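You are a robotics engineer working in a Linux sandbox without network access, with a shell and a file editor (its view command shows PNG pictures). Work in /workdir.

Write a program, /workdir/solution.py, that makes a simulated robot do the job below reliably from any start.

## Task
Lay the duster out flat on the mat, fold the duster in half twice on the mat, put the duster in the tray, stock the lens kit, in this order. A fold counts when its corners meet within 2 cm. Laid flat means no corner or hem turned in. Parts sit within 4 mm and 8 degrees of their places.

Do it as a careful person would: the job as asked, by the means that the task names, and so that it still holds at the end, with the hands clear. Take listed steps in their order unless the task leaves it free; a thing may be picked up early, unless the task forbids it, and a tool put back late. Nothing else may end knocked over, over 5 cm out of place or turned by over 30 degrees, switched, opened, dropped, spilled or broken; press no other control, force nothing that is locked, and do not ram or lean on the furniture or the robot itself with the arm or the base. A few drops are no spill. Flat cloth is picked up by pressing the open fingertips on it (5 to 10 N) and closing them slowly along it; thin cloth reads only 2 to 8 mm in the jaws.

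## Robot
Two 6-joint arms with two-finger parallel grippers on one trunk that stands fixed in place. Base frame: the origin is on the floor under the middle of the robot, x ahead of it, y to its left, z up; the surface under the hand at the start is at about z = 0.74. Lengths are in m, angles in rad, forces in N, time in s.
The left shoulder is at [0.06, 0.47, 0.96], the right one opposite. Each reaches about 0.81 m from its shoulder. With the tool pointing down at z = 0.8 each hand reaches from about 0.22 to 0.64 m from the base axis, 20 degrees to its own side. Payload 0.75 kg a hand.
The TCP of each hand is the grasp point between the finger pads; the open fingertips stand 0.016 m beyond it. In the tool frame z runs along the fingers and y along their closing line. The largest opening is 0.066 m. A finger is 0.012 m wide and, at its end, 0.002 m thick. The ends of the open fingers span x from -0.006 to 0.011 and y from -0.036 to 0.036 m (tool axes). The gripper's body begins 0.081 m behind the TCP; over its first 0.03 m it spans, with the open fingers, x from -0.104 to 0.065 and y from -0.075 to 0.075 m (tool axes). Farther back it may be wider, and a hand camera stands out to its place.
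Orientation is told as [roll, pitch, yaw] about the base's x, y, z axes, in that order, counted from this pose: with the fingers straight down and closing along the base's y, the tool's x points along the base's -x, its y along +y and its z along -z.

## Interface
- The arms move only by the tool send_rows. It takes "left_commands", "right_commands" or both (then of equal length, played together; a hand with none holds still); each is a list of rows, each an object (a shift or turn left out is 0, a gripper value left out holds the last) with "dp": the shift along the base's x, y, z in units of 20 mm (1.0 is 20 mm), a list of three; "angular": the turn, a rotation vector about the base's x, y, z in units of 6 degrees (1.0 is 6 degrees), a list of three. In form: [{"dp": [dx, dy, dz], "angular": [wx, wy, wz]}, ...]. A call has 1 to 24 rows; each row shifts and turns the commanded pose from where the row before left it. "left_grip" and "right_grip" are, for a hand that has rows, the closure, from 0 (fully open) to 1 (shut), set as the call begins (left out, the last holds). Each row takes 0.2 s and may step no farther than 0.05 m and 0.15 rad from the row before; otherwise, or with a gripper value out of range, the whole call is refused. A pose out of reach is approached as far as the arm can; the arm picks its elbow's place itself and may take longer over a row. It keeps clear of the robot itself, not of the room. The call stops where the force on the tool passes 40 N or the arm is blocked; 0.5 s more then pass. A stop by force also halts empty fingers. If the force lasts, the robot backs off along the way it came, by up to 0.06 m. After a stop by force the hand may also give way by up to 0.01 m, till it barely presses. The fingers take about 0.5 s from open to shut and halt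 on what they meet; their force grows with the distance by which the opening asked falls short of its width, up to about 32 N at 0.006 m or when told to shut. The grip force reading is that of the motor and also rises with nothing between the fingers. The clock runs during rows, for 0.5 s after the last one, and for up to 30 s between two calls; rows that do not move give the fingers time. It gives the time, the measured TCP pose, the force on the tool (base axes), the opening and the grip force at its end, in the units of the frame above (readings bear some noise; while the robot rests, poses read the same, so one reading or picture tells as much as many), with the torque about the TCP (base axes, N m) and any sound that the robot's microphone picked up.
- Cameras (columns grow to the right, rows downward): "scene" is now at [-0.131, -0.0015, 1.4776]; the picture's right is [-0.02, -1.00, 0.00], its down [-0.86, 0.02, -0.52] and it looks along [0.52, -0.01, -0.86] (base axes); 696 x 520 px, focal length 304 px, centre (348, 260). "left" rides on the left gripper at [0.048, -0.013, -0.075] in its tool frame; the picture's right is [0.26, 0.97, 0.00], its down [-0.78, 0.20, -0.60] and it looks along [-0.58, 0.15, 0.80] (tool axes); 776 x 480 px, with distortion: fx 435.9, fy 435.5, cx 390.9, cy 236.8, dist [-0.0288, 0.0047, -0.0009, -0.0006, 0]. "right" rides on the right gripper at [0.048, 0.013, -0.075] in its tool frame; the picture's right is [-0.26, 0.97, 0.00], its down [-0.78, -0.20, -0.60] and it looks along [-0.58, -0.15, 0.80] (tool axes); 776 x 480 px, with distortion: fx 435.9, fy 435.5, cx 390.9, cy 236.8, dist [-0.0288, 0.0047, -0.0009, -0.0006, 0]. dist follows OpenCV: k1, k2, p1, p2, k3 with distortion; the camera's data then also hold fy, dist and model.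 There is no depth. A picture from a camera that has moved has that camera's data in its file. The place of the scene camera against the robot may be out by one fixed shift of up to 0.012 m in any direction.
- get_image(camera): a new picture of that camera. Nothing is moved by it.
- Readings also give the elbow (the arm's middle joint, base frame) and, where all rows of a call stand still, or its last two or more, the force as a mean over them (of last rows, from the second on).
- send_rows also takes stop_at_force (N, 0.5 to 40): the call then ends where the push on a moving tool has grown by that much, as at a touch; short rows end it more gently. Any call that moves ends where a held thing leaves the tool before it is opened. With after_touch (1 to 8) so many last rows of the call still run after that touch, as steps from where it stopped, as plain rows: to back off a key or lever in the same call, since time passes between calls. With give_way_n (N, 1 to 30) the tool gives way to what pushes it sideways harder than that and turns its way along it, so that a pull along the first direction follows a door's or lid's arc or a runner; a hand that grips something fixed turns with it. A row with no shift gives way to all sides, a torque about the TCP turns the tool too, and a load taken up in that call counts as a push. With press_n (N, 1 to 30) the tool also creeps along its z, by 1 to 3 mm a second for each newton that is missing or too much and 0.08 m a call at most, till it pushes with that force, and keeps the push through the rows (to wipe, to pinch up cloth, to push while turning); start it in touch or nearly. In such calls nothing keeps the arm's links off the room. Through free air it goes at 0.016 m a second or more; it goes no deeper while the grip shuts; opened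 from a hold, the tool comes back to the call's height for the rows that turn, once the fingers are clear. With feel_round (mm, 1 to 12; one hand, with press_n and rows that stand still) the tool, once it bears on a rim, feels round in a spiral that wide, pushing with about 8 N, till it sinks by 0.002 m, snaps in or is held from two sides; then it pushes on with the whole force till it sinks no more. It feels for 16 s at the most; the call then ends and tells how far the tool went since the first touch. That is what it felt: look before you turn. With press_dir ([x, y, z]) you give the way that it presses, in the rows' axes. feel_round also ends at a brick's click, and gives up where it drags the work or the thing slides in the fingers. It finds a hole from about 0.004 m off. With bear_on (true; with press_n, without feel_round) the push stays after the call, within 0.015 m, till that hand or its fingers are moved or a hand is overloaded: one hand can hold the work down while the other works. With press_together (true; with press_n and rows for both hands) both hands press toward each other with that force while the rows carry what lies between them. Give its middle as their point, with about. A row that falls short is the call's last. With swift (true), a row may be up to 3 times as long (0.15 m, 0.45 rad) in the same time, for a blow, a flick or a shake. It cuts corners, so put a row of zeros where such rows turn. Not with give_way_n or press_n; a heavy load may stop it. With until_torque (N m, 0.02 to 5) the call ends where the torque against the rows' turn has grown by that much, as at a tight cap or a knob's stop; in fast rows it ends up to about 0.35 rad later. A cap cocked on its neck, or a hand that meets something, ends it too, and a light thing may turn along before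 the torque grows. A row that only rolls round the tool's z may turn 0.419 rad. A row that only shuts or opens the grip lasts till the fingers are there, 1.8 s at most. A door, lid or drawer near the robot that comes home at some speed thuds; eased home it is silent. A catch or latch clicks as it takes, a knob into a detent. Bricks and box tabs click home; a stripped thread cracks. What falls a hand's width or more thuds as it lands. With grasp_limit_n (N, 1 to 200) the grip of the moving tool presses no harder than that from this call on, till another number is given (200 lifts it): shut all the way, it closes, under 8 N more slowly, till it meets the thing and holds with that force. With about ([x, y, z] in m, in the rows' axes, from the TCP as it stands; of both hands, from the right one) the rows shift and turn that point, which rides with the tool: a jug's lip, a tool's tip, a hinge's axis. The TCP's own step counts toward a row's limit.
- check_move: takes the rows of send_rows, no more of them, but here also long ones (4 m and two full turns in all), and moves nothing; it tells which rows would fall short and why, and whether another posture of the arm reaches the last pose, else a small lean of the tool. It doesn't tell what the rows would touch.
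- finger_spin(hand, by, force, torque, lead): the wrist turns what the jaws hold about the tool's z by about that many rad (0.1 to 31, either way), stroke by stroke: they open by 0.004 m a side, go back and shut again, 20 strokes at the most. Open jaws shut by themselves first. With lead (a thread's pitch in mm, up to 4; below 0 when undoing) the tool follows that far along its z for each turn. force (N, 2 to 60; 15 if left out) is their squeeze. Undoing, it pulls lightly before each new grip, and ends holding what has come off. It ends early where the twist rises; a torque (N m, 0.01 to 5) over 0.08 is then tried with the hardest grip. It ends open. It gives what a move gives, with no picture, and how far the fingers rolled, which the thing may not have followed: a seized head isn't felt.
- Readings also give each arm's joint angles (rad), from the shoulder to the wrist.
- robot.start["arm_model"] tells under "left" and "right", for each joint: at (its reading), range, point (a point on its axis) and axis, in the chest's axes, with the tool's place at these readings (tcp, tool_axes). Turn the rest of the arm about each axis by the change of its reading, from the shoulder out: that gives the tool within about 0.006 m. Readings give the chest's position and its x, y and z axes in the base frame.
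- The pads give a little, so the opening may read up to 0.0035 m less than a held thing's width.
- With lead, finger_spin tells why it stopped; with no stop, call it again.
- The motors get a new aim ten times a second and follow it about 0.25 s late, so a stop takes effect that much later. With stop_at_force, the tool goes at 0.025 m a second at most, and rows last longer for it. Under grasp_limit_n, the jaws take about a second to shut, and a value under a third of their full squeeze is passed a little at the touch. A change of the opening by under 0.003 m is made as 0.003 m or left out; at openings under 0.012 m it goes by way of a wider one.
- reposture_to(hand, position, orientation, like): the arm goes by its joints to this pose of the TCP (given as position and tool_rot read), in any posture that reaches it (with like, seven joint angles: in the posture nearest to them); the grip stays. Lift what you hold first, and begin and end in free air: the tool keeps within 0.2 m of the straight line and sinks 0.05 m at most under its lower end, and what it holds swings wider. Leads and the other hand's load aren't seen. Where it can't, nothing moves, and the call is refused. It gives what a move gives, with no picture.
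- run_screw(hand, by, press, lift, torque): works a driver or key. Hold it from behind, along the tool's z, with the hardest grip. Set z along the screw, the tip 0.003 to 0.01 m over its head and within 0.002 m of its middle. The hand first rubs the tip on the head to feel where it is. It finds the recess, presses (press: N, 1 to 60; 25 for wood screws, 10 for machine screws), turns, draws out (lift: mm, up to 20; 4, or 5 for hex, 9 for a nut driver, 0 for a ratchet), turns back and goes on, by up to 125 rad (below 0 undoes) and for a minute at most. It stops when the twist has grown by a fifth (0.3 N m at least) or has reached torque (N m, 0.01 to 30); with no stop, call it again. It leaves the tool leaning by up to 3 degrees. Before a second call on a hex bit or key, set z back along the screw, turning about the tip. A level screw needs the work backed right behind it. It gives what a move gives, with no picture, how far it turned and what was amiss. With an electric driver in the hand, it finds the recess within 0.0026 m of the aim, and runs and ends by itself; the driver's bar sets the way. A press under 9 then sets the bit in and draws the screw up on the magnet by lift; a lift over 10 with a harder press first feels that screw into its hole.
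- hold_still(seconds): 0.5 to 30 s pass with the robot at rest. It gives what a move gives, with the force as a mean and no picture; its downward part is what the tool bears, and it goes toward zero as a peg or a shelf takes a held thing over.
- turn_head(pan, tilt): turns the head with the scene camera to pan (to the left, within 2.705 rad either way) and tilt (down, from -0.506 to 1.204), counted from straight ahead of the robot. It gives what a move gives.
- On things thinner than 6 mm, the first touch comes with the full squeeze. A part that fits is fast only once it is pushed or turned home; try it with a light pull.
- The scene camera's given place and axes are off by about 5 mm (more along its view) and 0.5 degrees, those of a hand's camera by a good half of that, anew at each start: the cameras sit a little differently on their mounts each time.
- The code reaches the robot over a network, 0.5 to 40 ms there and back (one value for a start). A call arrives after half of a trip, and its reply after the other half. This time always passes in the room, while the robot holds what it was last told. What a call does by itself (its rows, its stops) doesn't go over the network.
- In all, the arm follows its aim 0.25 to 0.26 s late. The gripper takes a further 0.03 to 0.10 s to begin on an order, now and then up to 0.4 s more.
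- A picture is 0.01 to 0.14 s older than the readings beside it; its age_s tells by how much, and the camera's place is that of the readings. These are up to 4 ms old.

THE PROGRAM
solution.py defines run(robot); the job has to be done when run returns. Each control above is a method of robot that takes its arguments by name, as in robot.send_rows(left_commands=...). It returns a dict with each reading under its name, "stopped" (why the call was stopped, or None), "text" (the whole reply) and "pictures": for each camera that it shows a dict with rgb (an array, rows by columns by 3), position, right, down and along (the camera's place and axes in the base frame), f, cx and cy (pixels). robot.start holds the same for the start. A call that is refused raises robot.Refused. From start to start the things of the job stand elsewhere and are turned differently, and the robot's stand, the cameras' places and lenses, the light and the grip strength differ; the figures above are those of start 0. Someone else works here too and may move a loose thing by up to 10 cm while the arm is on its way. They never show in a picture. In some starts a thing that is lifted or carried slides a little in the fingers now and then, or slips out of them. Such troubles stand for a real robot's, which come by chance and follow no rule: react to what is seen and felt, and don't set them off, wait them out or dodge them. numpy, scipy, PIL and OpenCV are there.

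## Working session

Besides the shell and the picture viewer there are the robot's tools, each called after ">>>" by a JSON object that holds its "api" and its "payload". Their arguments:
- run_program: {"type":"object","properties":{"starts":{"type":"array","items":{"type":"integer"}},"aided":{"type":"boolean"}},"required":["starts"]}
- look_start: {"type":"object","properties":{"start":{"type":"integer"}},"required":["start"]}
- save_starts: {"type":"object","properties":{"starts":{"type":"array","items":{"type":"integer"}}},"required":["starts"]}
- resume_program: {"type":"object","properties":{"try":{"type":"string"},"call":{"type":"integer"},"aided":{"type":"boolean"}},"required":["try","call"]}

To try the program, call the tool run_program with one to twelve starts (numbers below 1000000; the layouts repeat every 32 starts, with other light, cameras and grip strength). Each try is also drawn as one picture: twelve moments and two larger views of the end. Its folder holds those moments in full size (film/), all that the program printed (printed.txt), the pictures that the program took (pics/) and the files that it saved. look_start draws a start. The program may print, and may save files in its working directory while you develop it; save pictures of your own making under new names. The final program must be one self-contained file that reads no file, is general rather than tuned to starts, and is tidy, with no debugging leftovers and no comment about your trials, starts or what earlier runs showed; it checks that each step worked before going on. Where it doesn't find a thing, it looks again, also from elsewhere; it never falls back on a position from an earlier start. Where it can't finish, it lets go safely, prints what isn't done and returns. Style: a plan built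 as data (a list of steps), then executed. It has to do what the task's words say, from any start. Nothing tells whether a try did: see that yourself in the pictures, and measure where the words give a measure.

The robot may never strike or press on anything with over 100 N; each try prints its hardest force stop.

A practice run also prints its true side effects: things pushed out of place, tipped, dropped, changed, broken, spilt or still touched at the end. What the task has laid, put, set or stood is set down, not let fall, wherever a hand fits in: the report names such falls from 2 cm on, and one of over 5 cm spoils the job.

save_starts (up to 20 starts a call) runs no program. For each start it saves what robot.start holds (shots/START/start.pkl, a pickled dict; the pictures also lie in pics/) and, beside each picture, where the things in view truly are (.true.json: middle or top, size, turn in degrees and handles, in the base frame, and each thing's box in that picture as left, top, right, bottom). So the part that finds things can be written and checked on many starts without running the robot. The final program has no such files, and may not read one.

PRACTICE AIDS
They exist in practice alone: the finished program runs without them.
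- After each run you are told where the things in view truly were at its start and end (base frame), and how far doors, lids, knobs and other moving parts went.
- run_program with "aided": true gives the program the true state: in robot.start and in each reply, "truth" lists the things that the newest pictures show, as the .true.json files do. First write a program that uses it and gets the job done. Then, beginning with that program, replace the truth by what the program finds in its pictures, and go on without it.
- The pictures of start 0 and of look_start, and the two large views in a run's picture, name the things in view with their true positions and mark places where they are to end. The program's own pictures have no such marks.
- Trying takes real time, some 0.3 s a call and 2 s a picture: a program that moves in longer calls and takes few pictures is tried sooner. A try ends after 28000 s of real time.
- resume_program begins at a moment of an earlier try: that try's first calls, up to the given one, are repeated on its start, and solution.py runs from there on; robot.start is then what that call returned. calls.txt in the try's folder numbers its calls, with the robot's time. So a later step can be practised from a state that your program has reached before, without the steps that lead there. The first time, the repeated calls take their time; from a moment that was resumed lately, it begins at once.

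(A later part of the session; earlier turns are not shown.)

```bash
cd /workdir && cat src/30_arms.py src/40_pinch.py
```

```text
# ---------------------------------------------------------------- the robot

class Rig:
    """Moves the arms and takes pictures, correcting both by what calibrate found."""

    def __init__(self, robot):
        self.robot, self.state = robot, robot.start
        self.errors = {camera: np.zeros(9) for camera in ("scene", *HANDS)}

    def reading(self, hand):
        axes = Rotation.from_euler("xyz", self.state[hand + "_tool_rot"]).as_matrix() @ FINGERS_DOWN
        return np.array(self.state[hand + "_position"]), axes

    def corrected(self, hand, p, axes, sign=1):
        twist = sign * posture(hand, p, axes)[1] @ self.errors[hand][:6]
        return p + twist[3:], turn(twist[:3]) @ axes

    def tool(self, hand):
        return self.corrected(hand, *self.reading(hand))

    def tips(self, hand):
        p, axes = self.tool(hand)
        return p + FINGERTIP * axes[:, 2]

    def pose(self, hand):
        p, axes = self.tool(hand)
        lean = np.degrees(np.arccos(np.clip(-axes[2, 2], -1, 1))) * towards(heading(axes[:, 2]))
        yaw, ahead = heading((leaning(*lean).T @ axes)[:, 1]) - 90, bearing(hand, p)
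        return np.r_[p, ahead + wrap(yaw - ahead), lean]

    def width(self, hand):
        return self.state[hand + "_width"]

    def force(self, hand):
        return np.array(self.state[hand + "_contact_force"])

    def shot(self, camera):
        """An uncorrected view, and a function that corrects it for given errors."""
        view = View.of(self.robot.get_image(camera=camera)["pictures"][camera])
        if camera == "scene":
            return view, lambda errors: view.moved(errors[:6], view.position)
        p, axes = self.reading(camera)
        twists = posture(camera, p, axes)[1]
        return view, lambda errors: view.moved(
            twists @ errors[:6] + np.r_[0, 0, 0, axes @ errors[6:]], p)

    def look(self, camera):
        return self.shot(camera)[1](self.errors[camera])

    def send(self, rows, grip=None, **options):
        """Play rows of (shift, turn) for each hand; grip gives openings. True if all were played."""
        for hand, opening in (grip or {}).items():
            options[hand + "_grip"] = 1 - opening / FULL_OPENING
        for first in range(0, max(map(len, rows.values())), 24):
            commands = {hand + "_commands": [{"dp": list(shift / 0.02), "angular": list(np.degrees(spin) / 6)}
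                                             for shift, spin in steps[first:first + 24]]
                        for hand, steps in rows.items()}
            self.state = self.robot.send_rows(**commands, **options)
            show(self, rows)  #D
            if self.state["stopped"] or "short by" in self.state["text"]:
                return False
        return True

    def shift(self, shifts, step=0.02, rows=1, **options):
        rows = max(rows, *(int(np.ceil(norm(shift) / step)) for shift in shifts.values()))
        return self.send({hand: [(np.asarray(shift, float) / rows, np.zeros(3))] * rows
                          for hand, shift in shifts.items()}, **options)

    def stay(self, hands, rows=1, **options):
        return self.shift({hand: np.zeros(3) for hand in hands}, rows=rows, **options)

    def rows_through(self, paths):
        rows = {}
        for hand, poses in paths.items():
            stations = [self.reading(hand)] + [self.corrected(hand, pose[:3], tool_axes(*pose[3:]), -1) for pose in poses]
            rows[hand] = [(b[0] - a[0], turn_between(a[1], b[1])) for a, b in zip(stations, stations[1:])]
        split = {hand: [] for hand in rows}
        for together in zip(*rows.values()):
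            parts = 1 + int(max(max(norm(shift) / 0.049, norm(spin) / 0.145) for shift, spin in together))
            for hand, (shift, spin) in zip(rows, together):
                split[hand] += [(shift / parts, spin / parts)] * parts
        return split

    def move(self, paths, step=0.04, **options):
        """Take each hand through its poses (one, or as many as the other's), leaning it where reach needs that."""
        paths = {hand: np.vstack([self.pose(hand), path]) for hand, path in paths.items()}
        for hand, path in paths.items():
            ahead = bearing(hand, path.T)
            path[:, 3] = ahead + wrap(path[:, 3] - ahead)
        dense = {hand: [] for hand in paths}
        for leg in range(1, max(map(len, paths.values()))):
            count = 1 + int(max(max(norm(change[:3]) / step, norm(change[3:]) / 6)
                                for change in (path[leg] - path[leg - 1] for path in paths.values())))
            for hand, path in paths.items():
                dense[hand] += [within_reach(hand, pose) for pose in np.linspace(*path[leg - 1:leg + 1], count + 1)[1:]]
        for _ in range(5):
            if self.send(self.rows_through(dense), **options):
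                return True
            done = np.argmin(sum(norm((np.array(poses) - self.pose(hand)) * POSE_SCALE, axis=1)
                                 for hand, poses in dense.items()))
            dense = {hand: poses[done + 2:] for hand, poses in dense.items()}
            if self.state["stopped"] or not any(dense.values()):
                break
        return False

    def settle(self, poses, within=0.0015, **options):
        """Repeat a short move till the soft joints have really got there, or what lies below holds the hand up."""
        poses = {hand: np.array(pose) for hand, pose in poses.items()}
        for attempt in range(4):
            for hand, pose in poses.items():
                if attempt and self.force(hand)[2] > 12:
                    pose[2] = max(pose[2], self.pose(hand)[2])
            misses = [self.pose(hand) - pose for hand, pose in poses.items()]
            if all(norm(miss[:3]) < within and norm(miss[3:]) < 500 * within for miss in misses):
                break
            self.move(poses, step=0.02, **options)

    def miss(self, hand, pose):
        """The turn and the shift that would take a hand to a pose."""
        p, axes = self.tool(hand)
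        return np.r_[turn_between(axes, tool_axes(*pose[3:])), pose[:3] - p]

    def swoop(self, fixes, drop, deeper=0.0, **options):
        """Back off with every joint and come straight down again, moved by a fix, so that the joints stick as before."""
        rows = {}
        for hand, fix in fixes.items():
            twists = posture(hand, *self.reading(hand))[1]
            rates = np.linalg.solve(twists, np.r_[0, 0, 0, UP])
            way = np.where(np.abs(rates) > 0.5, np.sign(rates), [-1, 1, 1, 1, 1, 1])
            up = np.r_[0, 0, 0, UP] * drop
            aside = twists @ (way * np.radians([1.2, 0.8, 0.8, 3, 3, 3]))
            aside[5] = 0.006
            steps = [up, aside] + [(fix - aside) / 2] * 2 + [-up / 3] * round(3 + 3 * deeper / drop)
            rows[hand] = [(step[3:], step[:3]) for step in steps]
        return self.send(rows, **options)

    def rise(self, hands, z):
        self.shift({hand: UP * max(0.0, z - self.pose(hand)[2]) for hand in hands}, step=0.03)

    def park(self, hands=HANDS):
        self.move({hand: [np.r_[self.pose(hand)[:2], max(self.pose(hand)[2], 0.93), self.pose(hand)[3:]],
                          PARKED[hand]] for hand in hands})

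    def calibrate(self, shots, mat):
        """Refine the errors of joints and cameras, and the mat's place, by views of the mat's border."""
        joints = np.r_[np.radians([0.5, 0.5, 0.5, 2, 2, 3]), [0.0005] * 3]
        spread = np.r_[np.radians([0.5] * 3), [0.01] * 6, joints, joints]
        cameras = ("scene", *HANDS)
        known = np.array([self.errors[camera] for camera in cameras])
        seen = [(cameras.index(camera), correct, mat_border(view.rgb)) for camera, view, correct in shots]

        def misfit(x):
            errors = known + (x[2:] * spread).reshape(3, 9)
            return np.concatenate([off_border(correct(errors[i]), pixels, mat + x[:2] / 100) * 0.2
                                   for i, correct, pixels in seen if len(pixels) > 20] + [x[2:] * 0.5])

        x = least_squares(misfit, np.zeros(29), loss="soft_l1", f_scale=0.5).x
        self.errors = dict(zip(cameras, known + (x[2:] * spread).reshape(3, 9)))
        log("calibrated", mat + x[:2] / 100, [(c, np.degrees(e[:6]).round(2).tolist(), (e[6:] * 1000).round(1).tolist()) if c != "scene" else (np.degrees(e[:3]).round(2).tolist(), (e[3:6] * 1000).round(1).tolist()) for c, e in self.errors.items()], "rms px", np.sqrt(np.mean(misfit(x)[:-27] ** 2)) * 5, [len(s[2]) for s in seen])  #D
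        return mat + x[:2] / 100


SURVEY = [
    {"left": (-0.08, 0.17, 0.97, -55, 0, 0), "right": (-0.17, -0.24, 0.97, 50, 6, 8)},
    {"left": (0.02, 0.20, 0.88, -115, 0, 0), "right": (-0.13, -0.20, 0.88, 5, 20, 2)},
    {"left": (0.0, 0.07, 0.88, 15, 10, 3), "right": (-0.15, -0.22, 0.88, 95, 0, 15)},
]


def survey(rig):
    """Find the mat, and calibrate the arms and cameras on it. Returns its centre."""
    rig.move({hand: PARKED[hand] for hand in HANDS}, grip=dict.fromkeys(HANDS, FULL_OPENING))
    for pan, tilt in [(0.22, 0.9), (0.0, 1.0), (0.45, 0.9)]:
        rig.state = rig.robot.turn_head(pan=pan, tilt=tilt)
        shots = [("scene", *rig.shot("scene"))]
        table = shots[0][1].from_above([0.5, 0.2], 0.45, 0.002)
        places = table.places(pixels_of(mat_mask(table.rgb)))
        if len(places) and np.all(np.abs(np.ptp(places, axis=0) - 2 * MAT_HALF) < 0.06):
            break
    else:
        raise Failed("the mat was not found")
    mat = (places.min(0) + places.max(0)) / 2
    fingers = {hand: [] for hand in HANDS}
    for poses in SURVEY:
        rig.move({hand: np.add(pose, [*mat, 0, 0, 0, 0]) for hand, pose in poses.items()})
        rig.stay(HANDS)
        for hand in HANDS:
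            shots.append((hand, *rig.shot(hand)))
            fingers[hand].append(shots[-1][1].in_frame(*rig.reading(hand)))
    for hand in HANDS:
        rig.errors[hand][6:] = camera_offset(fingers[hand])
    log("OFFSETS", [rig.errors[hand][6:] * 1000 for hand in HANDS])  #D
    return rig.calibrate(shots, mat)


# ---------------------------------------------------------------- taking hold of cloth

PRESS = {"press_n": 7, "press_dir": [0, 0, -1]}


def wrist_for(hand, point, pleat, leeway):
    """(cost, yaw, tilt) of the best way to pinch up a pleat of that heading at a point, or None."""
    ahead = bearing(hand, point)
    margin = 0.015 * towards(ahead)
    options = []
    for off in range(-leeway, leeway + 1, 10):
        for yaw in (ahead + wrap(pleat + off - ahead), ahead + wrap(pleat + off + 180 - ahead)):
            if abs(yaw - ahead) > 115:
                continue
            for tilt in range(0, 43, 3):
                if all(reachable(hand, tips_at(point + margin * side, z, yaw, tilt))
                       for side, z in [(1, TABLE), (-1, TABLE), (0, TABLE + 0.06)]):
                    options.append((abs(off) + 0.3 * tilt + 0.1 * abs(yaw - ahead), yaw, tilt))
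                    break
    return min(options, default=None)


def roll_of(rig, hand):
    return np.degrees(np.arcsin(rig.tool(hand)[1][2, 1]))


def rock(rig, rolls, rows):
    """Press the fingertips down while rolling them. Returns each hand's roll and height."""
    still = np.zeros(3)
    rig.send({hand: [(still, at(towards(rig.pose(hand)[3]), 0) * np.radians(roll - roll_of(rig, hand)) / 2)] * 2
              + [(still, still)] * rows for hand, roll in rolls.items()}, **PRESS)
    return {hand: (roll_of(rig, hand), rig.tips(hand)[2]) for hand in rolls}


def press_level(rig, hands):
    """Press both fingertips of each hand on the table: it sits lowest where they are level."""
    one = rock(rig, dict.fromkeys(hands, -4), 7)
    other = rock(rig, dict.fromkeys(hands, 4), 2)
    level = {hand: np.clip((one[hand][0] + other[hand][0]) / 2 + np.degrees(
        (one[hand][1] - other[hand][1]) / (rig.width(hand) + 0.002)), -3, 3) for hand in hands}
    got = rock(rig, level, 1)
    if any(abs(got[hand][0] - level[hand]) > 0.5 for hand in hands):
        got = rock(rig, level, 1)
    log("level", level, got)  #D


@dataclass
class Hold:
    """Where to pinch: at a tip of the cloth, in a pleat of that heading.

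    With an offset the outer fingertip stands that far from the tip; without, the jaws close across the tip.
    """
    tip: Tip
    pleat: float
    offset: np.ndarray = None

    @classmethod
    def across(cls, tip):
        return cls(tip, heading(tip.outward))

    def wrist(self, hand):
        if self.offset is None:
            return wrist_for(hand, self.tip.point - 0.02 * self.tip.outward, self.pleat, 50)
        return wrist_for(hand, self.tip.point + self.offset - 0.01 * self.tip.outward, self.pleat, 20)


def viewpoint(point, z, yaw, tilt, aside=0.0):
    """A pose from which the hand's camera sees a point between the open fingers."""
    pose = tips_at(point, z, yaw, tilt)
    pose[:3] = at(point, z) - tool_axes(*pose[3:]) @ [-0.028, aside, 0.095]
    return pose


def height_of(views, point):
    """The height of the cloth's border, which the first view shows over a point of the table."""
    masks = [duster_mask(view.rgb) for view in views]
    pixel = views[0].project(at(point, TABLE))
    steps = np.linspace(-0.012, 0.012, 25)
    square = np.array([(x, y, 0) for x in steps for y in steps])

    def mismatch(z):
        points = views[0].on_plane(pixel, z) + square
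        one, other = (sample(mask, view.project(points)) for mask, view in zip(masks, views))
        return np.mean(one != other) + 0.3 * (z - TABLE)

    return min(TABLE + np.arange(0, 0.05, 0.002), key=mismatch)


def pinch_spot(views, hold, yaw, opening):
    """Where to close the jaws, from two close views of the tip; None if it is not there."""
    def cloth_at(z, around, radius):
        chart = views[0].from_above(around, 0.08, 0.0005, z)
        mask = opened(duster_mask(chart.rgb), 5)
        places = chart.places(pixels_of(mask))
        return chart, mask, places[norm(places - around, axis=1) < radius]

    _, _, cloth = cloth_at(TABLE, hold.tip.point, 0.035)
    if len(cloth) < 50:
        save("p", views[0].rgb, text="none")  #D
        return None
    seen = cloth[np.argmax(cloth @ hold.tip.outward)]
    z = height_of(views, seen)
    end = views[0].on_plane(views[0].project(at(seen, TABLE)), z)[:2]
    chart, mask, cloth = cloth_at(z, end, 0.025)
    across, steps = towards(yaw + 90), np.arange(-0.05, 0.0501, 0.001)
    if hold.offset is not None:
        spot = end + hold.offset - across * np.sign(across @ hold.tip.outward) * opening / 2
    else:
        inward = unit(cloth.mean(0) - end)
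        for depth in np.arange(0.014, 0.029, 0.002):
            covered = steps[sample(mask, chart.pixels(end + depth * inward + steps[:, None] * across))]
            if len(covered) > 1000 * opening + 3:
                break
        if len(covered) == 0:
            return None
        slack = max(0, (np.ptp(covered) - opening) / 2 - 0.003)
        middle = (covered[0] + covered[-1]) / 2
        spot = end + depth * inward + across * (middle - np.clip(middle, -slack, slack))
    save("p", chart.rgb, chart.pixels(np.array([hold.tip.point, end, spot + across * opening / 2, spot - across * opening / 2])), f"z{(z - TABLE) * 1000:.0f} {off_corner(at(end, z))}")  #D
    return spot


def holding(rig, hand):
    return 0.0005 < rig.width(hand) < 0.025 and rig.state[hand + "_grip_force"] > 1.5


def touch_down(rig, spots, wrists, opening, within, aim=None):
    """Press the level fingertips on the spots, after rehearsing the way in the air; land again where they miss.

    After each landing, aim may tell a better spot for the hand.
    """
    hover = 0.016
    poses = {hand: tips_at(spot, TABLE + hover, *wrists[hand]) for hand, spot in spots.items()}
    rig.move({hand: [pose + np.r_[height * UP, 0, 0, 0] for height in (0.03, 0.004)] for hand, pose in poses.items()},
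             step=0.03, grip=dict.fromkeys(spots, opening))
    for _ in range(2):
        rig.swoop({hand: rig.miss(hand, pose) for hand, pose in poses.items()}, 0.015)
    fixes, drop, deeper = {hand: rig.miss(hand, pose) * 0.7 for hand, pose in poses.items()}, 0.015, hover
    for attempt in range(6):
        rig.swoop(fixes, drop, deeper)
        rig.stay(fixes, rows=4, **PRESS)
        if aim:
            poses = {hand: tips_at(aim(hand), TABLE + hover, *wrists[hand]) for hand in fixes}
        misses = {hand: rig.miss(hand, poses[hand]) * [1, 1, 1, 1, 1, 0] for hand in fixes}
        log("TOUCH", *[(h, (m[3:5] * 1000).round(1).tolist(), np.degrees(m[:3]).round(1).tolist(), rig.force(h)) for h, m in misses.items()])  #D
        fixes = {hand: miss for hand, miss in misses.items()
                 if max(norm(miss[3:]), 0.002 * abs(roll_of(rig, hand))) > within * (1 + 0.15 * attempt)}
        drop, deeper = 0.021, 0.0
        if not fixes:
            break


def shut_on(rig, hands):
    for hand in hands: hp(rig, hand)  #D
    for _ in range(3):
        if rig.stay(hands, grip=dict.fromkeys(hands, 0), grasp_limit_n=30, **PRESS) and all(
                rig.width(hand) < 0.006 for hand in hands):
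            break
    for hand in hands: hp(rig, hand); log("SHUT", hand, rig.tips(hand), own())  #D


def close_on(rig, spots, wrists, opening, lift=0.055):
    """Press the fingertips on the spots, close them along the cloth and lift. Returns the hands that missed."""
    poses = {hand: tips_at(spot, TABLE + 0.009, *wrists[hand]) for hand, spot in spots.items()}
    rig.move({hand: [pose + np.r_[height * UP, 0, 0, 0] for height in (0.04, 0.012)] for hand, pose in poses.items()},
             step=0.02, grip=dict.fromkeys(spots, opening))
    rig.settle(poses, 0.002)
    press_level(rig, spots)
    for hand in spots: hp(rig, hand)  #D
    for _ in range(3):
        if rig.stay(spots, grip=dict.fromkeys(spots, 0), grasp_limit_n=30, **PRESS) and all(
                rig.width(hand) < 0.006 for hand in spots):
            break
    rig.shift({hand: lift * UP for hand in spots})
    for hand in spots: hp(rig, hand); log("PINCH", hand, opening, wrists[hand], rig.width(hand), off_corner(rig.tips(hand)))  #D
    return [hand for hand in spots if not holding(rig, hand)]


def pinch(rig, holds, opening=0.048):
    """Pinch up the cloth at each given hand's hold. True if every hand has it."""
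    wrists = {hand: hold.wrist(hand)[1:] for hand, hold in holds.items()}
    waiting = list(holds)
    rig.rise(waiting, 0.86)
    for attempt in range(3):
        views = {hand: [] for hand in waiting}
        for aside in (0.03, 0.0):
            poses = {hand: viewpoint(holds[hand].tip.point, TABLE, *wrists[hand], aside * SIDE_OF[hand])
                     for hand in waiting}
            if aside and not attempt:
                poses = {hand: [np.r_[pose[:2], 0.88, pose[3:]], pose] for hand, pose in poses.items()}
            rig.move(poses, grip=dict.fromkeys(waiting, FULL_OPENING))
            for hand in waiting:
                views[hand].insert(0, rig.look(hand))
        spots = {hand: pinch_spot(views[hand], holds[hand], wrists[hand][0], opening) for hand in waiting}
        if any(spot is None for spot in spots.values()):
            return False
        waiting = close_on(rig, spots, wrists, opening)
        if not waiting:
            return True
        opening = min(FULL_OPENING, opening + 0.008)
    return False


def let_go(rig, hands, opening=0.03):
    rig.stay(hands, grip=dict.fromkeys(hands, opening))
    rig.rise(hands, 0.86)


def span(rig):
    return norm(rig.tips("left") - rig.tips("right"))


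def stretch(rig, most):
    """Part the hands till the cloth is taut. Returns the width between them."""
    apart = unit(rig.tips("left") - rig.tips("right"))
    for _ in range(10):
        before = span(rig)
        way = apart * min(0.06, (most + 0.02 - before) / 2)
        rig.shift({"left": way, "right": -way}, step=0.004, stop_at_force=6)
        log("stretch", before, span(rig))  #D
        if span(rig) < before + 0.004 or span(rig) > most or not all(holding(rig, hand) for hand in HANDS):
            break
    return span(rig)


def stroke_wrist(hand, start, shift):
    farthest = max(start, start + shift, key=lambda p: norm(p - SHOULDER[hand][:2]))
    return wrist_for(hand, farthest, bearing(hand, farthest), 0)


def drag(rig, strokes):
    """Press the fingertips of each hand on the cloth at a start and pull it along the table by a shift."""
    wrists = {hand: stroke_wrist(hand, *stroke)[1:] for hand, stroke in strokes.items()}
    rig.rise(strokes, 0.82)
    rig.move({hand: [tips_at(start, z, *wrists[hand]) for z in (0.82, TABLE + 0.025)]
              for hand, (start, _) in strokes.items()}, grip=dict.fromkeys(strokes, 0))
    rig.settle({hand: tips_at(start, TABLE + 0.008, *wrists[hand]) for hand, (start, _) in strokes.items()}, 0.004)
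    rig.stay(strokes, rows=7, **PRESS)
    begun = {hand: rig.tips(hand)[:2] for hand in strokes}
    pieces = 1 + int(max(norm(shift) for _, shift in strokes.values()) / 0.025)
    for piece in range(1, pieces + 3):
        ways = {hand: begun[hand] + shift * min(1, piece / pieces) - rig.tips(hand)[:2]
                for hand, (_, shift) in strokes.items()}
        if piece > pieces and max(map(norm, ways.values())) < 0.004:
            break
        rig.shift({hand: at(way, 0) for hand, way in ways.items()}, step=0.008, **PRESS)
    rig.move({hand: rig.pose(hand) + np.r_[0.06 * UP, 0, 0, 0] for hand in strokes}, step=0.02)
```

```bash
cd /workdir && cat src/60_fold.py && cat dev/y5.py dev/t1.py dev/y0.py
```

```text
# ---------------------------------------------------------------- folding

FOLD_OPENING = 0.056


def look_closely(rig, points, wrists):
    """A picture from each hand of its point on the table."""
    rig.rise(points, 0.83)
    rig.move({hand: viewpoint(point, TABLE + 0.02, *wrists[hand]) for hand, point in points.items()},
             grip=dict.fromkeys(points, FULL_OPENING))
    rig.stay(points)
    return {hand: rig.look(hand) for hand in points}


def corner_in(view, point, outward):
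    """The cloth's outermost place near a point."""
    chart = view.from_above(point - 0.02 * unit(outward), 0.04, 0.0005, TABLE + 0.002)
    places = chart.places(pixels_of(largest(opened(duster_mask(chart.rgb), 3))))
    if len(places) < 200:
        raise Failed("the duster is not where it was")
    corner = places[np.argsort(places @ outward)[-6:]].mean(0)
    save("p", chart.rgb, chart.pixels(np.array([point, corner])), f"{off_corner(corner)}"); log("CORNER", point, corner, ((corner - own()[off_corner(corner)[0], :2]) * 1000).round(1))  #D
    return corner


def side_middles(rig, sheet, wrists):
    """The middles of the sheet's left and right side, each from its hand's close looks at the ends."""
    ends = {hand: [] for hand in HANDS}
    for picks in ({"left": 0, "right": 2}, {"left": 3, "right": 1}):
        views = look_closely(rig, {hand: sheet.corners[i] for hand, i in picks.items()}, wrists)
        for hand, i in picks.items():
            outward = sum(unit(sheet.corners[i] - sheet.corners[(i + step) % 4]) for step in (-1, 1))
            ends[hand].append(corner_in(views[hand], sheet.corners[i], outward))
    return {hand: np.mean(ends[hand], axis=0) for hand in HANDS}


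def border_in(view, point, outward, z=TABLE + 0.001):
    """Where the cloth ends, on a line through a point near its border."""
    line = point + np.arange(-0.025, 0.02, 0.0003)[:, None] * outward
    cloth = sample(duster_mask(view.rgb), view.project(np.c_[line, np.full(len(line), z)]))
    if not cloth.any() or cloth[-1]:
        raise Failed("the duster's edge is not where it was")
    return line[np.flatnonzero(cloth)[-1]]


def land_on_border(rig, hand, point, outward, wrist, depth):
    """Press the fingertips down that far inside the cloth's border, as it lies when they hold it flat."""
    def aim(_):
        p, axes = rig.tool(hand)
        view, z = rig.look(hand), (p + lowest_edge(axes))[2]
        borders = [border_in(view, point + side * axes[:2, 1], outward, z) for side in (-0.02, 0.02)]
        c = p + lowest_edge(axes); save("h", view.rgb[::-1, ::-1][130:480, 160:620], [np.array([775 - 160, 479 - 130]) - view.project(q) for q in [c + axes[:, 1] * rig.width(hand) / 2, c - axes[:, 1] * rig.width(hand) / 2] + [at(q, z) for q in borders]], f"{[round((q - c[:2]) @ outward * 1000, 1) for q in borders]}"); log("AIM", hand, z, [round((q - c[:2]) @ outward * 1000, 1) for q in borders])  #D
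        return np.mean(borders, axis=0) - depth * outward

    touch_down(rig, {hand: point - depth * outward}, {hand: wrist}, FOLD_OPENING, 0.0015, aim)


def crest_poses(right, along, width, z, wrists, lean=(0, 0)):
    """Poses with the fingertips on a level line that starts at the right hand; wrists are (turn, tilt) against it."""
    return {hand: leant(tips_at(right + width * towards(along) * (hand == "left"), z, along + wrists[hand][0],
                                wrists[hand][1], along), np.array(lean)) for hand in HANDS}


def trail_down(rig, along, end, way, run, wrists, over):
    """Lift the held crest till the cloth hangs free, turn it to the heading along, and trail it down.

    The right hand travels in the direction way for the length run, and ends over end.
    """
    right, line = rig.tips("right")[:2], (rig.tips("left") - rig.tips("right"))[:2]
    width, begun = norm(line) + 0.002, heading(line)
    stations = [crest_poses(right, begun, width, 0.92, wrists)]
    stations += [crest_poses(right + share * (end - run * way - right), begun + share * (along - begun), width, 0.92, wrists)
                 for share in np.linspace(0, 1, 7)[1:]]
    rig.move({hand: [station[hand] for station in stations] for hand in HANDS}, step=0.025)
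    log("HUNG", own(), span(rig), width)  #D
    course = [(1, 0.145, 0), (0.75, 0.118, 0.25), (0.45, 0.075, 0.6), (0.2, 0.035, 0.9), (0, 0.012, 1)]
    stations = [crest_poses(end - share * run * way, along, width, TABLE + height, wrists, -tilt * over * way)
                for share, height, tilt in course]
    rig.move({hand: [station[hand] for station in stations] for hand in HANDS}, step=0.015)
    rig.move(stations[-1])
    log("DOWN", own(), span(rig))  #D


def leave_crest(rig, way):
    rig.stay(HANDS, grip=dict.fromkeys(HANDS, 0.02))
    rig.shift({hand: at(0.02 * way, 0.012) for hand in HANDS}, step=0.01)
    rig.rise(HANDS, 0.86)


def fold_once(rig, mat):
    """Lift the duster by its middle and lay it down doubled, with the lower hem showing on the left."""
    sheet = sheet_seen(rig, mat, "before")
    along = heading(np.sum(sheet.corners * [[1], [-1], [-1], [1]], axis=0))
    tilt = wrist_for("right", sheet.corners[1:3].mean(0) + 0.012 * towards(along), along, 0)[2]
    wrists = {"left": (along, 10), "right": (along, max(tilt, 10))}
    middles = side_middles(rig, sheet, wrists)
    views = look_closely(rig, middles, wrists)
    spots = {hand: border_in(views[hand], middles[hand], SIDE_OF[hand] * towards(along))
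             - 0.011 * SIDE_OF[hand] * towards(along) for hand in HANDS}
    touch_down(rig, spots, wrists, FOLD_OPENING, 0.003)
    shut_on(rig, HANDS)
    near = mat[0] - MAT_HALF[0] + 0.03
    reached = SHOULDER["left"][1] - np.sqrt(0.69 ** 2 - (near + span(rig) - SHOULDER["left"][0]) ** 2)
    end = np.array([near, max(mat[1] - MAT_HALF[1] + 0.03, reached)])
    trail_down(rig, 0, end, towards(-90), min(0.2, 0.275 - end[1]), {"left": (0, 10), "right": (0, 10)}, 20)
    leave_crest(rig, towards(-90))


def fold_twice(rig, mat):
    """Lift the doubled duster by its middle, the left hand on the lower hem, and lay it down in four."""
    sheet = sheet_seen(rig, mat, "once")
    along = heading(np.sum(sheet.corners * [[1], [-1], [-1], [1]], axis=0))
    wrists = {"left": (along - 180, 30), "right": (along, 32)}
    middles = side_middles(rig, sheet, wrists)
    views = look_closely(rig, middles, wrists)
    spots = {hand: border_in(views[hand], middles[hand], SIDE_OF[hand] * towards(along)) for hand in HANDS}
    log("MARK", _calls[0], spots, along)  #D
    take_both_layers(rig, spots, wrists, towards(along))
    end = np.array([mat[0] - 0.13, rig.tips("right")[1]])
    trail_down(rig, 90, end, towards(180), 0.2, {"left": (-180, -35), "right": (0, 35)}, 8)


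def slide(rig, hand, shift):
    """Slide the pressed fingertips along the table, and go on pressing."""
    goal = rig.tips(hand)[:2] + shift
    for _ in range(4):
        way = goal - rig.tips(hand)[:2]
        if way @ unit(shift) < 0.002:
            break
        rig.shift({hand: at(way, 0)}, step=0.005, bear_on=True, **PRESS)
    log("SLID", (rig.tips(hand)[:2] - goal + shift) * 1000, own())  #D


def take_both_layers(rig, spots, wrists, across):
    rig.move({"left": tips_at(spots["left"] + 0.01 * across, TABLE + 0.05, *wrists["left"])})
    touch_down(rig, {"right": spots["right"] + INSIDE * across}, wrists, FULL_OPENING, 0.006)
    slide(rig, "right", -BARE * across)
    land_on_border(rig, "left", spots["left"], across, wrists["left"], DEPTHS[0])
    shut_on(rig, ["left"])
    if BACK: slide(rig, "right", BARE * across)
    rig.shift({"right": 0.035 * UP})
    hp(rig, "left", "free"); log("FREE", own())  #D
    land_on_border(rig, "right", spots["right"] - 0.004 * across, -across, wrists["right"], DEPTHS[1])
    shut_on(rig, ["right"])
MAXCALLS[0]=200
def run(robot):
    rig,mat=resumed(robot); fold_twice(rig,mat); log('MARK',_calls[0]); leave_crest(rig,towards(180)); sheet_seen(rig,mat,'twice'); sv(rig); log('SPREAD',spread_of())
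def sv(rig,t=''): save('s',rig.look('scene').rgb[130:380,200:480],scale=2,text=t)
def trial(rig,name,spot,yaw,tilt,opening,mode,lift=0.03,h='left',lean=None,back=True):
    H=[h]; pose=tips_at(np.array(spot),TABLE+0.009,yaw,tilt,lean); P=PRESS
    rig.move({h:[pose+np.r_[z*UP,0,0,0] for z in (0.09,0.04,0.012)]},grip={h:opening}); rig.settle({h:pose},0.002); press_level(rig,H)
    hp(rig,h,name); log('TRIAL',name,'at',rig.tips(h),rig.force(h)); t=rig.state['time']
    if mode=='F': rig.stay(H,grip={h:0.012},**P); rig.shift({h:0.001*UP},rows=3,grip={h:0})
    if mode=='G': rig.stay(H,grip={h:0},grasp_limit_n=30,**P)
    if mode=='H': rig.shift({h:np.array([0.001,0,0])},rows=6,grip={h:0},**P)
    w=(rig.width(h),rig.state[h+'_grip_force'],rig.state['time']-t)
    rig.shift({h:lift*UP}); rig.stay(H); hp(rig,h,name); sv(rig,name); log('TRIAL',name,mode,w,rig.width(h),rig.state[h+'_grip_force'],own())
    if back: rig.shift({h:(0.004-lift)*UP}); rig.stay(H,grip={h:0.04}); rig.rise(H,0.84)
def spread_of():
    c=own(); return (np.linalg.norm(c[:,None,:2]-c[:,:2],axis=2).max()*1000).round(), ((c-[*c[0,:2],TABLE])*1000).round().astype(int).tolist()
def carry_in(rig,mat,w,course=[(0.03,0.79),(0.2,0.82),(0.5,0.82),(0.8,0.805),(0.95,0.78),(1,0.76)],lean=None):
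    goal=mat+[-0.06,-0.325]; end=goal+[0,-0.079+0.015]; p=rig.tips('right')[:2]
    for share,z in course:
        rig.move({'right':tips_at(p+share*(end-p),z,0,w[1],lean)},step=0.015)
        if share in (0.2,0.8): sv(rig,str(share)); log('SPREAD',spread_of())
    rig.stay(RIGHT,grip={'right':0.015}); rig.rise(RIGHT,0.88); rig.park(); sv(rig); log('SPREAD',spread_of(),TRUTH['duster']['centre'],TRUTH['duster']['top_z'])
```

```bash
cd /workdir && cat src/20_pictures.py src/25_fitting.py src/50_spread.py
```

```text
# ---------------------------------------------------------------- pictures

@dataclass
class View:
    """A picture with its camera; the columns of axes are right, down and along."""
    rgb: np.ndarray
    position: np.ndarray
    axes: np.ndarray
    lens: np.ndarray
    distortion: np.ndarray

    @classmethod
    def of(cls, picture):
        lens = [[picture["f"], 0, picture["cx"] - 0.5],
                [0, picture.get("fy", picture["f"]), picture["cy"] - 0.5], [0, 0, 1]]
        return cls(np.ascontiguousarray(picture["rgb"]), np.array(picture["position"], float),
                   np.column_stack([picture["right"], picture["down"], picture["along"]]),
                   np.array(lens, float), np.array(picture.get("dist", np.zeros(5)), float))

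    def moved(self, twist, pivot):
        rotation = turn(twist[:3])
        return View(self.rgb, pivot + twist[3:] + rotation @ (self.position - pivot),
                    rotation @ self.axes, self.lens, self.distortion)

    def in_frame(self, origin, axes):
        return View(self.rgb, (self.position - origin) @ axes, axes.T @ self.axes, self.lens, self.distortion)

    def project(self, points):
        local = (np.asarray(points, float) - self.position) @ self.axes
        depth = np.maximum(local[..., 2], 1e-4)
        x, y = local[..., 0] / depth, local[..., 1] / depth
        k1, k2, p1, p2, k3 = self.distortion
        r2 = np.minimum(x * x + y * y, 3)
        gain = 1 + r2 * (k1 + r2 * (k2 + r2 * k3))
        x, y = (x * gain + 2 * p1 * x * y + p2 * (r2 + 2 * x * x),
                y * gain + 2 * p2 * x * y + p1 * (r2 + 2 * y * y))
        return np.stack([x, y], -1) * self.lens.diagonal()[:2] + self.lens[:2, 2]

    def rays(self, pixels):
        pixels = np.asarray(pixels, float)
        flat = cv2.undistortPoints(pixels.reshape(-1, 1, 2), self.lens, self.distortion)
        return flat.reshape(pixels.shape) @ self.axes[:, :2].T + self.axes[:, 2]

    def on_plane(self, pixels, z=TABLE):
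        rays = self.rays(pixels)
        return self.position + rays * (z - self.position[2]) / rays[..., 2:]

    def from_above(self, centre, half, cell, z=TABLE):
        """The plane at height z round centre, as a map with +x up and +y to the left."""
        steps = half - (np.arange(round(2 * half / cell)) + 0.5) * cell
        grid = np.stack(np.broadcast_arrays(centre[0] + steps[:, None], centre[1] + steps, z), -1)
        pixels = np.clip(self.project(grid), -1e4, 1e4).astype(np.float32)
        return Map(cv2.remap(self.rgb, pixels[..., 0], pixels[..., 1], cv2.INTER_CUBIC),
                   np.asarray(centre[:2]) + half - cell / 2, cell)


@dataclass
class Map:
    rgb: np.ndarray
    origin: np.ndarray
    cell: float

    def places(self, pixels):
        return self.origin - np.asarray(pixels)[..., ::-1] * self.cell

    def pixels(self, places):
        return ((self.origin - np.asarray(places)[..., :2]) / self.cell)[..., ::-1]


def channels(rgb):
    return cv2.split(cv2.GaussianBlur(rgb, (0, 0), 0.8).astype(np.float32) + 1)


def grown(mask, size):
    return cv2.dilate(mask.astype(np.uint8), np.ones((size, size))) > 0


def opened(mask, size):
    return cv2.morphologyEx(mask.astype(np.uint8), cv2.MORPH_OPEN, np.ones((size, size))) > 0


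def largest(mask):
    count, labels, stats, _ = cv2.connectedComponentsWithStats(mask.astype(np.uint8))
    return labels == 1 + np.argmax(stats[1:, 4]) if count > 1 else mask


def pixels_of(mask):
    return np.argwhere(mask)[:, ::-1].astype(float)


def sample(mask, pixels):
    """The mask's values at these pixels; False outside the picture."""
    columns, rows = np.moveaxis(np.clip(np.round(pixels), -1, mask.shape[::-1]).astype(int) + 1, -1, 0)
    return np.pad(mask, 1)[rows, columns]


def duster_mask(rgb):
    r, g, b = channels(rgb)
    return (r - b > 0.30 * r) & (r > g) & (g > 0.62 * r) & (g - b > 0.2 * r) & (r > 50)


@dataclass
class Tip:
    """A convex corner of the cloth's outline."""
    point: np.ndarray
    outward: np.ndarray
    angle: float


def outline_of(chart, mask, spacing=0.002):
    """The mask's outer border as evenly spaced places."""
    contours, _ = cv2.findContours(mask.astype(np.uint8), cv2.RETR_EXTERNAL, cv2.CHAIN_APPROX_NONE)
    border = chart.places(max(contours, key=len)[:, 0])
    border = gaussian_filter1d(border, 1.5, axis=0, mode="wrap")
    border = np.vstack([border, border[:1]])
    along = np.r_[0, np.cumsum(norm(np.diff(border, axis=0), axis=1))]
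    even = np.arange(0, along[-1], spacing)
    return np.column_stack([np.interp(even, along, coordinate) for coordinate in border.T])


def tips_of(outline, arm=13, bluntest=140):
    """The corners of an outline, each measured between the points arm steps before and after it."""
    before, after = np.roll(outline, arm, 0) - outline, np.roll(outline, -arm, 0) - outline
    sense = np.sign(cv2.contourArea(outline.astype(np.float32), oriented=True))
    angles = sense * (heading(before.T) - heading(after.T)) % 360
    sharpest = minimum_filter1d(angles, arm + 1, mode="wrap")
    return [Tip(outline[i], -unit(unit(before[i]) + unit(after[i])), angles[i])
            for i in np.flatnonzero((angles == sharpest) & (angles < bluntest))]


def mat_mask(rgb):
    r, g, b = channels(rgb)
    return largest(opened((b > 1.08 * g) & (b > 1.3 * r) & (b > 50), 3))


def mat_border(rgb):
    """Pixels where the mat meets the bare table."""
    r, g, b = channels(rgb)
    mat = mat_mask(rgb)
    bare = opened((g > 1.03 * b) & (g > 0.97 * r) & (g > 60), 5)
    border = mat & grown(~mat, 3) & grown(bare, 9) & ~grown(duster_mask(rgb), 17)
    pixels = pixels_of(border)
    return pixels[::max(1, len(pixels) // 150)]


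def off_border(view, pixels, mat):
    """How far, in pixels, seen points are from the mat's outline."""
    points = view.on_plane(pixels)
    gap = np.max(np.abs(points[:, :2] - mat) - MAT_HALF, axis=1)
    sight = points - view.position
    return gap * view.lens[0, 0] * -sight[:, 2] / np.sum(sight ** 2, axis=1)


# ---------------------------------------------------------------- fitting shapes to pictures

def log_colours(view, blur=0.8):
    return np.log(cv2.GaussianBlur(view.rgb.astype(np.float32), (0, 0), blur) + 12)


def read_at(picture, view, points):
    """The picture's values where it shows these points; not a number outside it."""
    pixels = np.clip(view.project(points), -1e4, 1e4).astype(np.float32).reshape(len(points), -1, 2)
    values = cv2.remap(picture, pixels[..., 0], pixels[..., 1], cv2.INTER_LINEAR, borderValue=[np.nan] * 4)
    return values.reshape(points.shape[:-1] + picture.shape[2:])


def grid_round(centre, half, step):
    lines = [middle + np.arange(-reach, reach + pace / 2, pace) for middle, reach, pace in zip(centre, half, step)]
    return np.stack(np.meshgrid(*lines), -1).reshape(-1, len(centre))


def fit(score, guess, spread, blurs):
    """The values near a guess that score best, and their score.

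    Ever closer swarms of values are tried; score also takes the width of the edges that it is to look for.
    """
    random = np.random.default_rng(0)
    middle, scatter = np.zeros(len(guess)), np.eye(len(guess))
    for blur in np.geomspace(*blurs, 14):
        tries = random.multivariate_normal(middle, scatter, 300)
        scores = score(guess + tries * spread, blur) - 0.004 * np.sum(tries ** 2, axis=1)
        best = tries[np.argsort(-scores)[:40]]
        scatter = 0.3 * scatter + 0.7 * (best - middle).T @ (best - middle) / len(best)
        middle = best.mean(0)
    found = guess + middle * spread
    return found, score(found[None], blurs[1])[0]


FINGER_EDGES = [((0.0146, 0.045, -0.0135), (0.0075, 0.0353, 0.0165), (1, 0, 0.6)),
                ((0.0075, 0.0333, 0.0165), (-0.0023, 0.0333, 0.0165), (0, -1, 0)),
                ((-0.0023, 0.0333, 0.0165), (-0.0076, 0.0333, -0.0135), (0, -1, 0))]


def camera_offset(views):
    """How far a hand's camera sits from its given place, by the open fingers in views in the tool's frame."""
    light = np.max([log_colours(view).mean(2) for view in views], axis=0)
    points = np.vstack([np.linspace(start, end, 13)[1:-1] for start, end, _ in FINGER_EDGES])
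    outward = np.repeat([way for _, _, way in FINGER_EDGES], 11, axis=0)
    points, outward = (np.vstack([one, one * [1, -1, 1]]) for one in (points, outward))

    def score(offsets, blur):
        outside, inside = (read_at(light, views[0], points - offsets[:, None] + way * blur * outward) for way in (1, -1))
        return np.nan_to_num((outside - inside) / (np.abs(outside - inside) + 0.3)).mean(1)

    return fit(score, np.zeros(3), np.full(3, 0.004), (0.003, 0.0003))[0]


# ---------------------------------------------------------------- spreading the duster

def duster_outline(rig, mat, note=""):
    """The duster's outline on the table, as the scene camera sees it."""
    view = rig.look("scene")
    chart = view.from_above(mat, 0.33, 0.0015, TABLE + 0.002)
    mask = largest(opened(duster_mask(chart.rgb), 3))
    if mask.sum() < 500:
        raise Failed("the duster is not in sight")
    outline = outline_of(chart, mask)
    vp(view, chart, f"{note} A={area_of(outline):.4f}", [tip.point for tip in tips_of(outline)])  #D
    return outline


def area_of(outline):
    return cv2.contourArea(outline.astype(np.float32))


def hanging_shape(rig, hands):
    """How far the duster hangs below the fingertips, and the area that it spans."""
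    top = np.mean([rig.tips(hand) for hand in hands], axis=0)
    view = rig.look("scene")
    frame = [top + [0, y, z] for y, z in [(-0.25, 0.02), (0.25, 0.02), (0.25, -0.55), (-0.25, -0.55)]]
    below = cv2.fillConvexPoly(np.zeros(view.rgb.shape[:2]), view.project(frame).round().astype(np.int32), 1) > 0
    pixels = pixels_of(largest(opened(duster_mask(view.rgb), 2) & below))
    if len(pixels) < 50:
        return SIDE, 0.0
    rays = view.rays(pixels)
    points = view.position + rays * (top[0] - view.position[0]) / rays[:, :1]
    area = area_of(cv2.convexHull(points[:, 1:].astype(np.float32)))
    save("s", view.rgb[0:360, 170:530], [view.project(c) - [170, 0] for c in own()], f"D={top[2] - points[:, 2].min():.3f} A={area:.3f} {[off_corner(rig.tips(h)) for h in hands]}")  #D
    return np.clip(top[2] - points[:, 2].min(), 0.15, 0.43), area


def hands_holding(rig):
    return [hand for hand in HANDS if holding(rig, hand)]


def take_an_end(rig, mat):
    """Pinch any end of the duster with the left hand."""
    rig.park()
    options = []
    for tip in tips_of(duster_outline(rig, mat, "start"), bluntest=160):
        wrist = Hold.across(tip).wrist("left")
        if wrist is not None and tip.point[1] > mat[1] - MAT_HALF[1] + 0.02:
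            options.append((tip.angle + wrist[0], tip))
    if options:
        pinch(rig, {"left": Hold.across(min(options, key=lambda option: option[0])[1])})


def hand_over(rig, mat):
    """Trail the duster out with the left hand and take its trailing tip with the right.

    Returns the length of cloth between the hands.
    """
    landing = np.array([mat[0] - 0.15, min(mat[1] - 0.12, 0.13)])
    way = towards(45)
    rig.park(["right"])
    rig.move({"left": [tips_at(rig.tips("left"), max(0.95, rig.tips("left")[2]), rig.pose("left")[3]),
                       tips_at(landing + [0, 0.03], 1.23, -45, 50)]})
    rig.stay(["left"], rows=4)
    length, _ = hanging_shape(rig, ["left"])
    pulled = length - 0.11
    rig.move({"left": [tips_at(landing - 0.07 * way, TABLE + length + 0.02, -45, 40),
                       tips_at(landing + 0.03 * way, TABLE + length - 0.07, -45, 30),
                       tips_at(landing + pulled * way, TABLE + 0.06, -30, 10)]}, step=0.03)
    for _ in range(4):
        if not holding(rig, "left"):
            return 0.0
        outline = duster_outline(rig, mat, "trailed")
        short = landing @ way - np.min(outline @ way)
        if short < 0.012:
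            break
        pulled += min(short, 0.07)
        rig.move({"left": tips_at(landing + pulled * way, TABLE + 0.06, -30, 10)}, step=0.02)
    tips = [tip for tip in tips_of(outline, bluntest=150) if Hold.across(tip).wrist("right")]
    if tips:
        pinch(rig, {"right": Hold.across(min(tips, key=lambda tip: tip.point @ way))})
    return span(rig)


def abreast(rig, hands, y, width, x, z, tilt, lean=None):
    """Poses for the hands on a line across the table, the right one at y."""
    poses = {}
    for hand in hands:
        pose = rig.pose(hand)
        p = (x, y + width if hand == "left" else y)
        yaw = 85 if hand == "right" or pose[3] > bearing(hand, pose) + 20 else -90
        poses[hand] = tips_at(p, z, yaw, tilt, bearing(hand, p) if lean is None else lean)
    return poses


def carry(rig, hands, y, width, stations, **options):
    poses = [abreast(rig, hands, y, width, *station) for station in stations]
    rig.move({hand: [pose[hand] for pose in poses] for hand in hands}, **options)


def hang(rig, mat, hands):
    """Hang the duster taut from the hands. Returns its width, depth and area."""
    width = min(span(rig), 0.40) - 0.01 if len(hands) == 2 else 0.0
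    hung = abreast(rig, hands, min(mat[1] - 0.14, 0.06), width, mat[0] - 0.04, 1.15 if width else 1.2, 35)
    rig.move({hand: [rig.pose(hand) + np.r_[0.10 * UP, 0, 0, 0], hung[hand]] for hand in hands})
    if width:
        width = stretch(rig, 0.43) - 0.006
    else:
        rig.stay(hands, rows=4)
    return (width, *hanging_shape(rig, hands))


def farthest_x(y):
    """How far ahead the right hand gets at y when it is raised."""
    return SHOULDER["right"][0] + np.sqrt(0.755 ** 2 - (y - SHOULDER["right"][1]) ** 2)


def lay(rig, hands, y, width, depth, touch, ending):
    """Let the hanging cloth touch down at x = touch and trail it towards the robot through the last stations."""
    touch = min(touch, farthest_x(y))
    log("LAY", width, depth, y, touch)  #D
    carry(rig, hands, y, width, [(touch, TABLE + depth + 0.04, 35), (touch - 0.06, TABLE + depth - 0.03, 35), *ending],
          step=0.025)


def next_corner(rig, outline):
    """The trailing tip that most likely ends the hem that starts in the right hand."""
    held = rig.tips("right")[:2]
    options = []
    for tip in tips_of(outline):
        hem = tip.point - held
        if hem[0] > 0.1 and norm(hem) > 0.2 and Hold.across(tip).wrist("left"):
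            options.append((max(0, abs(norm(hem) - SIDE + 0.015) - 0.015) * 1000
                            + 0.5 * abs(tip.angle - 90) + 0.5 * heading(hem), tip))
    log("NEXT", [(cost, tip.point, norm(tip.point - held), tip.angle, off_corner(tip.point)) for cost, tip in options])  #D
    return min(options, key=lambda option: option[0])[1] if options else None


def take_next_corner(rig, mat, hands, width, depth):
    """Lay the hanging cloth down, and take its trailing corner with the left hand."""
    y = np.clip(max(mat[1] - 0.15, 0.03), mat[1] - 0.18, mat[1] + 0.25 - width)
    near = mat[0] - MAT_HALF[0]
    rest = max(0.02, depth - 0.24)
    lay(rig, hands, y, width, depth, near + depth + 0.07, [(near + 0.03, TABLE + rest + 0.03, 25), (near, TABLE + rest, 25)])
    if "left" in hands:
        let_go(rig, ["left"])
    rig.park(["left"])
    if holding(rig, "right"):
        corner = next_corner(rig, duster_outline(rig, mat, "laid"))
        if corner is None:
            let_go(rig, ["right"])
        else:
            pinch(rig, {"left": Hold.across(corner)})


def lay_over_edge(rig, mat, width, depth):
    """Trail the hanging cloth out till its held hem is past the table's edge, where it unfurls when let go."""
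    edge = mat[0] - MAT_HALF[0] - 0.025
    lay(rig, HANDS, mat[1] - 0.16, width, depth, edge + 0.40,
        [(edge + 0.03, TABLE + 0.08, 10), (edge - 0.04, TABLE + 0.06, 20, 180), (edge - 0.04, TABLE + 0.016, 30, 180)])
    rig.stay(HANDS, grip=dict.fromkeys(HANDS, 0.03))
    rig.shift({hand: np.array([0.04, 0, 0.08]) for hand in HANDS})


def open_out(rig, mat):
    """Pass the duster from corner to corner till it hangs open, and lay it with two free corners within reach."""
    rounds = 0
    for _ in range(14):
        hands = hands_holding(rig)
        log("ROUND", rig.state["time"], hands, rounds)  #D
        if not hands:
            take_an_end(rig, mat)
        elif hands == ["left"]:
            rounds = 0
            if hand_over(rig, mat) < 0.25 and holding(rig, "right"):
                let_go(rig, ["left"])
                rig.park(["left"])
        else:
            width, depth, area = hang(rig, mat, hands)
            if hands_holding(rig) != hands:
                continue
            if area > 0.064 and len(hands) == 2:
                lay_over_edge(rig, mat, width, depth)
                return
            if len(hands) == 2 and (rounds >= 1 or width < 0.2):
                let_go(rig, ["right"])
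                continue
            rounds += len(hands) == 2
            take_next_corner(rig, mat, hands, width, depth)
    raise Failed("the duster would not open")


def far_corners(outline):
    """The left and right end of the far hem, or None."""
    middle = outline.mean(0)
    options = []
    for left, right in permutations(tips_of(outline, bluntest=145), 2):
        hem = left.point - right.point
        ahead = towards(heading(hem) - 90)
        if 0.22 < norm(hem) < 0.34 and ahead[0] > 0.75 and (left.point - middle) @ ahead > 0.03:
            options.append((abs(norm(hem) - SIDE) * 1000 + 0.5 * (abs(left.angle - 90) + abs(right.angle - 90))
                            + 500 * np.max((outline - left.point) @ ahead), left, right))
    return min(options, key=lambda option: option[0])[1:] if options else None


def turn_over(rig, mat):
    """Hang the duster by its far hem and trail it out till that hem drops over the table's edge."""
    rig.park()
    corners = far_corners(duster_outline(rig, mat, "open"))
    if corners is None:
        return False
    along = unit(corners[0].point - corners[1].point)
    ahead = towards(heading(along) - 90)
    holds = {hand: Hold(Tip(tip.point, unit(ahead + SIDE_OF[hand] * along), 90), heading(along),
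                        -0.005 * ahead - 0.02 * SIDE_OF[hand] * along) for hand, tip in zip(HANDS, corners)}
    if not all(hold.wrist(hand) for hand, hold in holds.items()) or not pinch(rig, holds):
        return False
    width, depth, area = hang(rig, mat, HANDS)
    if area < 0.064 or len(hands_holding(rig)) < 2:
        return False
    lay_over_edge(rig, mat, width, depth)
    return True


def draw_onto_mat(rig, mat):
    """Pull the duster onto the mat by its far corners."""
    for _ in range(10):
        rig.park()
        corners = far_corners(duster_outline(rig, mat, "draw"))
        if corners is None:
            return
        strokes = {}
        for hand, tip in zip(HANDS, corners):
            goal = mat + [SIDE - MAT_HALF[0] + 0.004, -0.034 + SIDE_OF[hand] * (SIDE / 2 - 0.003)]
            strokes[hand] = (tip.point - [0.009, 0.009 * SIDE_OF[hand]], goal - tip.point)
        if max(norm(shift) for _, shift in strokes.values()) < 0.01:
            return
        start, shift = strokes["right"]
        share = next((share for share in np.arange(1, 0.25, -0.05) if stroke_wrist("right", start, share * shift)), 0)
        log("DRAW", strokes, share)  #D
        if share * norm(shift) > 0.02:
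            drag(rig, {hand: (start, share * shift) for hand, (start, shift) in strokes.items()})
        else:
            (_, ahead), (start, shift) = sorted(strokes.values(), key=lambda stroke: norm(stroke[1]))
            drag(rig, {"left": (start, shift * min(1, 1 - (norm(ahead) - 0.02) / norm(shift)))})


@dataclass
class Sheet:
    """The four-sided figure that an outline follows; corners run far left, far right, near right, near left."""
    corners: np.ndarray
    gaps: np.ndarray
    waviness: float

    @classmethod
    def of(cls, outline):
        box = cv2.boxPoints(cv2.minAreaRect(outline.astype(np.float32))).astype(float)
        box = box[np.argsort(-wrap(heading((box - box.mean(0)).T) + 90))]
        corners = np.roll(box, -np.argmax(box @ [1, 1]), 0)
        for tolerance in (0.015, 0.005):
            lines = []
            for start, end in zip(corners, np.roll(corners, -1, 0)):
                along = unit(end - start)
                s, d = ((outline - start) @ np.c_[along, along[::-1] * [-1, 1]]).T
                near = (np.abs(d) < tolerance) & (s > 0.012) & (s < norm(end - start) - 0.012)
                slope, offset = np.polyfit(s[near], d[near], 1) if near.sum() > 15 else (0, 0)
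                normal = along[::-1] * [-1, 1] - slope * along
                lines.append(np.r_[normal, normal @ start + offset])
            lines = np.array(lines)
            corners = np.array([np.linalg.solve(lines[[i - 1, i], :2], lines[[i - 1, i], 2]) for i in range(4)])
        return cls(corners, np.array([norm(outline - corner, axis=1).min() for corner in corners]),
                   np.abs(outline @ lines[:, :2].T - lines[:, 2]).min(1).max())

    @property
    def sides(self):
        return norm(np.roll(self.corners, -1, 0) - self.corners, axis=1)


def sheet_seen(rig, mat, note=""):
    rig.park()
    sheet = Sheet.of(duster_outline(rig, mat, note))
    log("SHEET", note, sheet.corners, sheet.sides, sheet.gaps, sheet.waviness, [off_corner(c) for c in sheet.corners])  #D
    return sheet


def lies_flat(sheet):
    return np.all(np.abs(sheet.sides - SIDE) < 0.012) and sheet.gaps.max() < 0.012 and sheet.waviness < 0.01


def spread(rig, mat):
    open_out(rig, mat)
    for _ in range(3):
        if turn_over(rig, mat):
            draw_onto_mat(rig, mat)
            if lies_flat(sheet_seen(rig, mat, "flat?")):
                return
            raise Failed("not flat")  #D
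        else:
            open_out(rig, mat)
    raise Failed("the duster would not lie flat")
```

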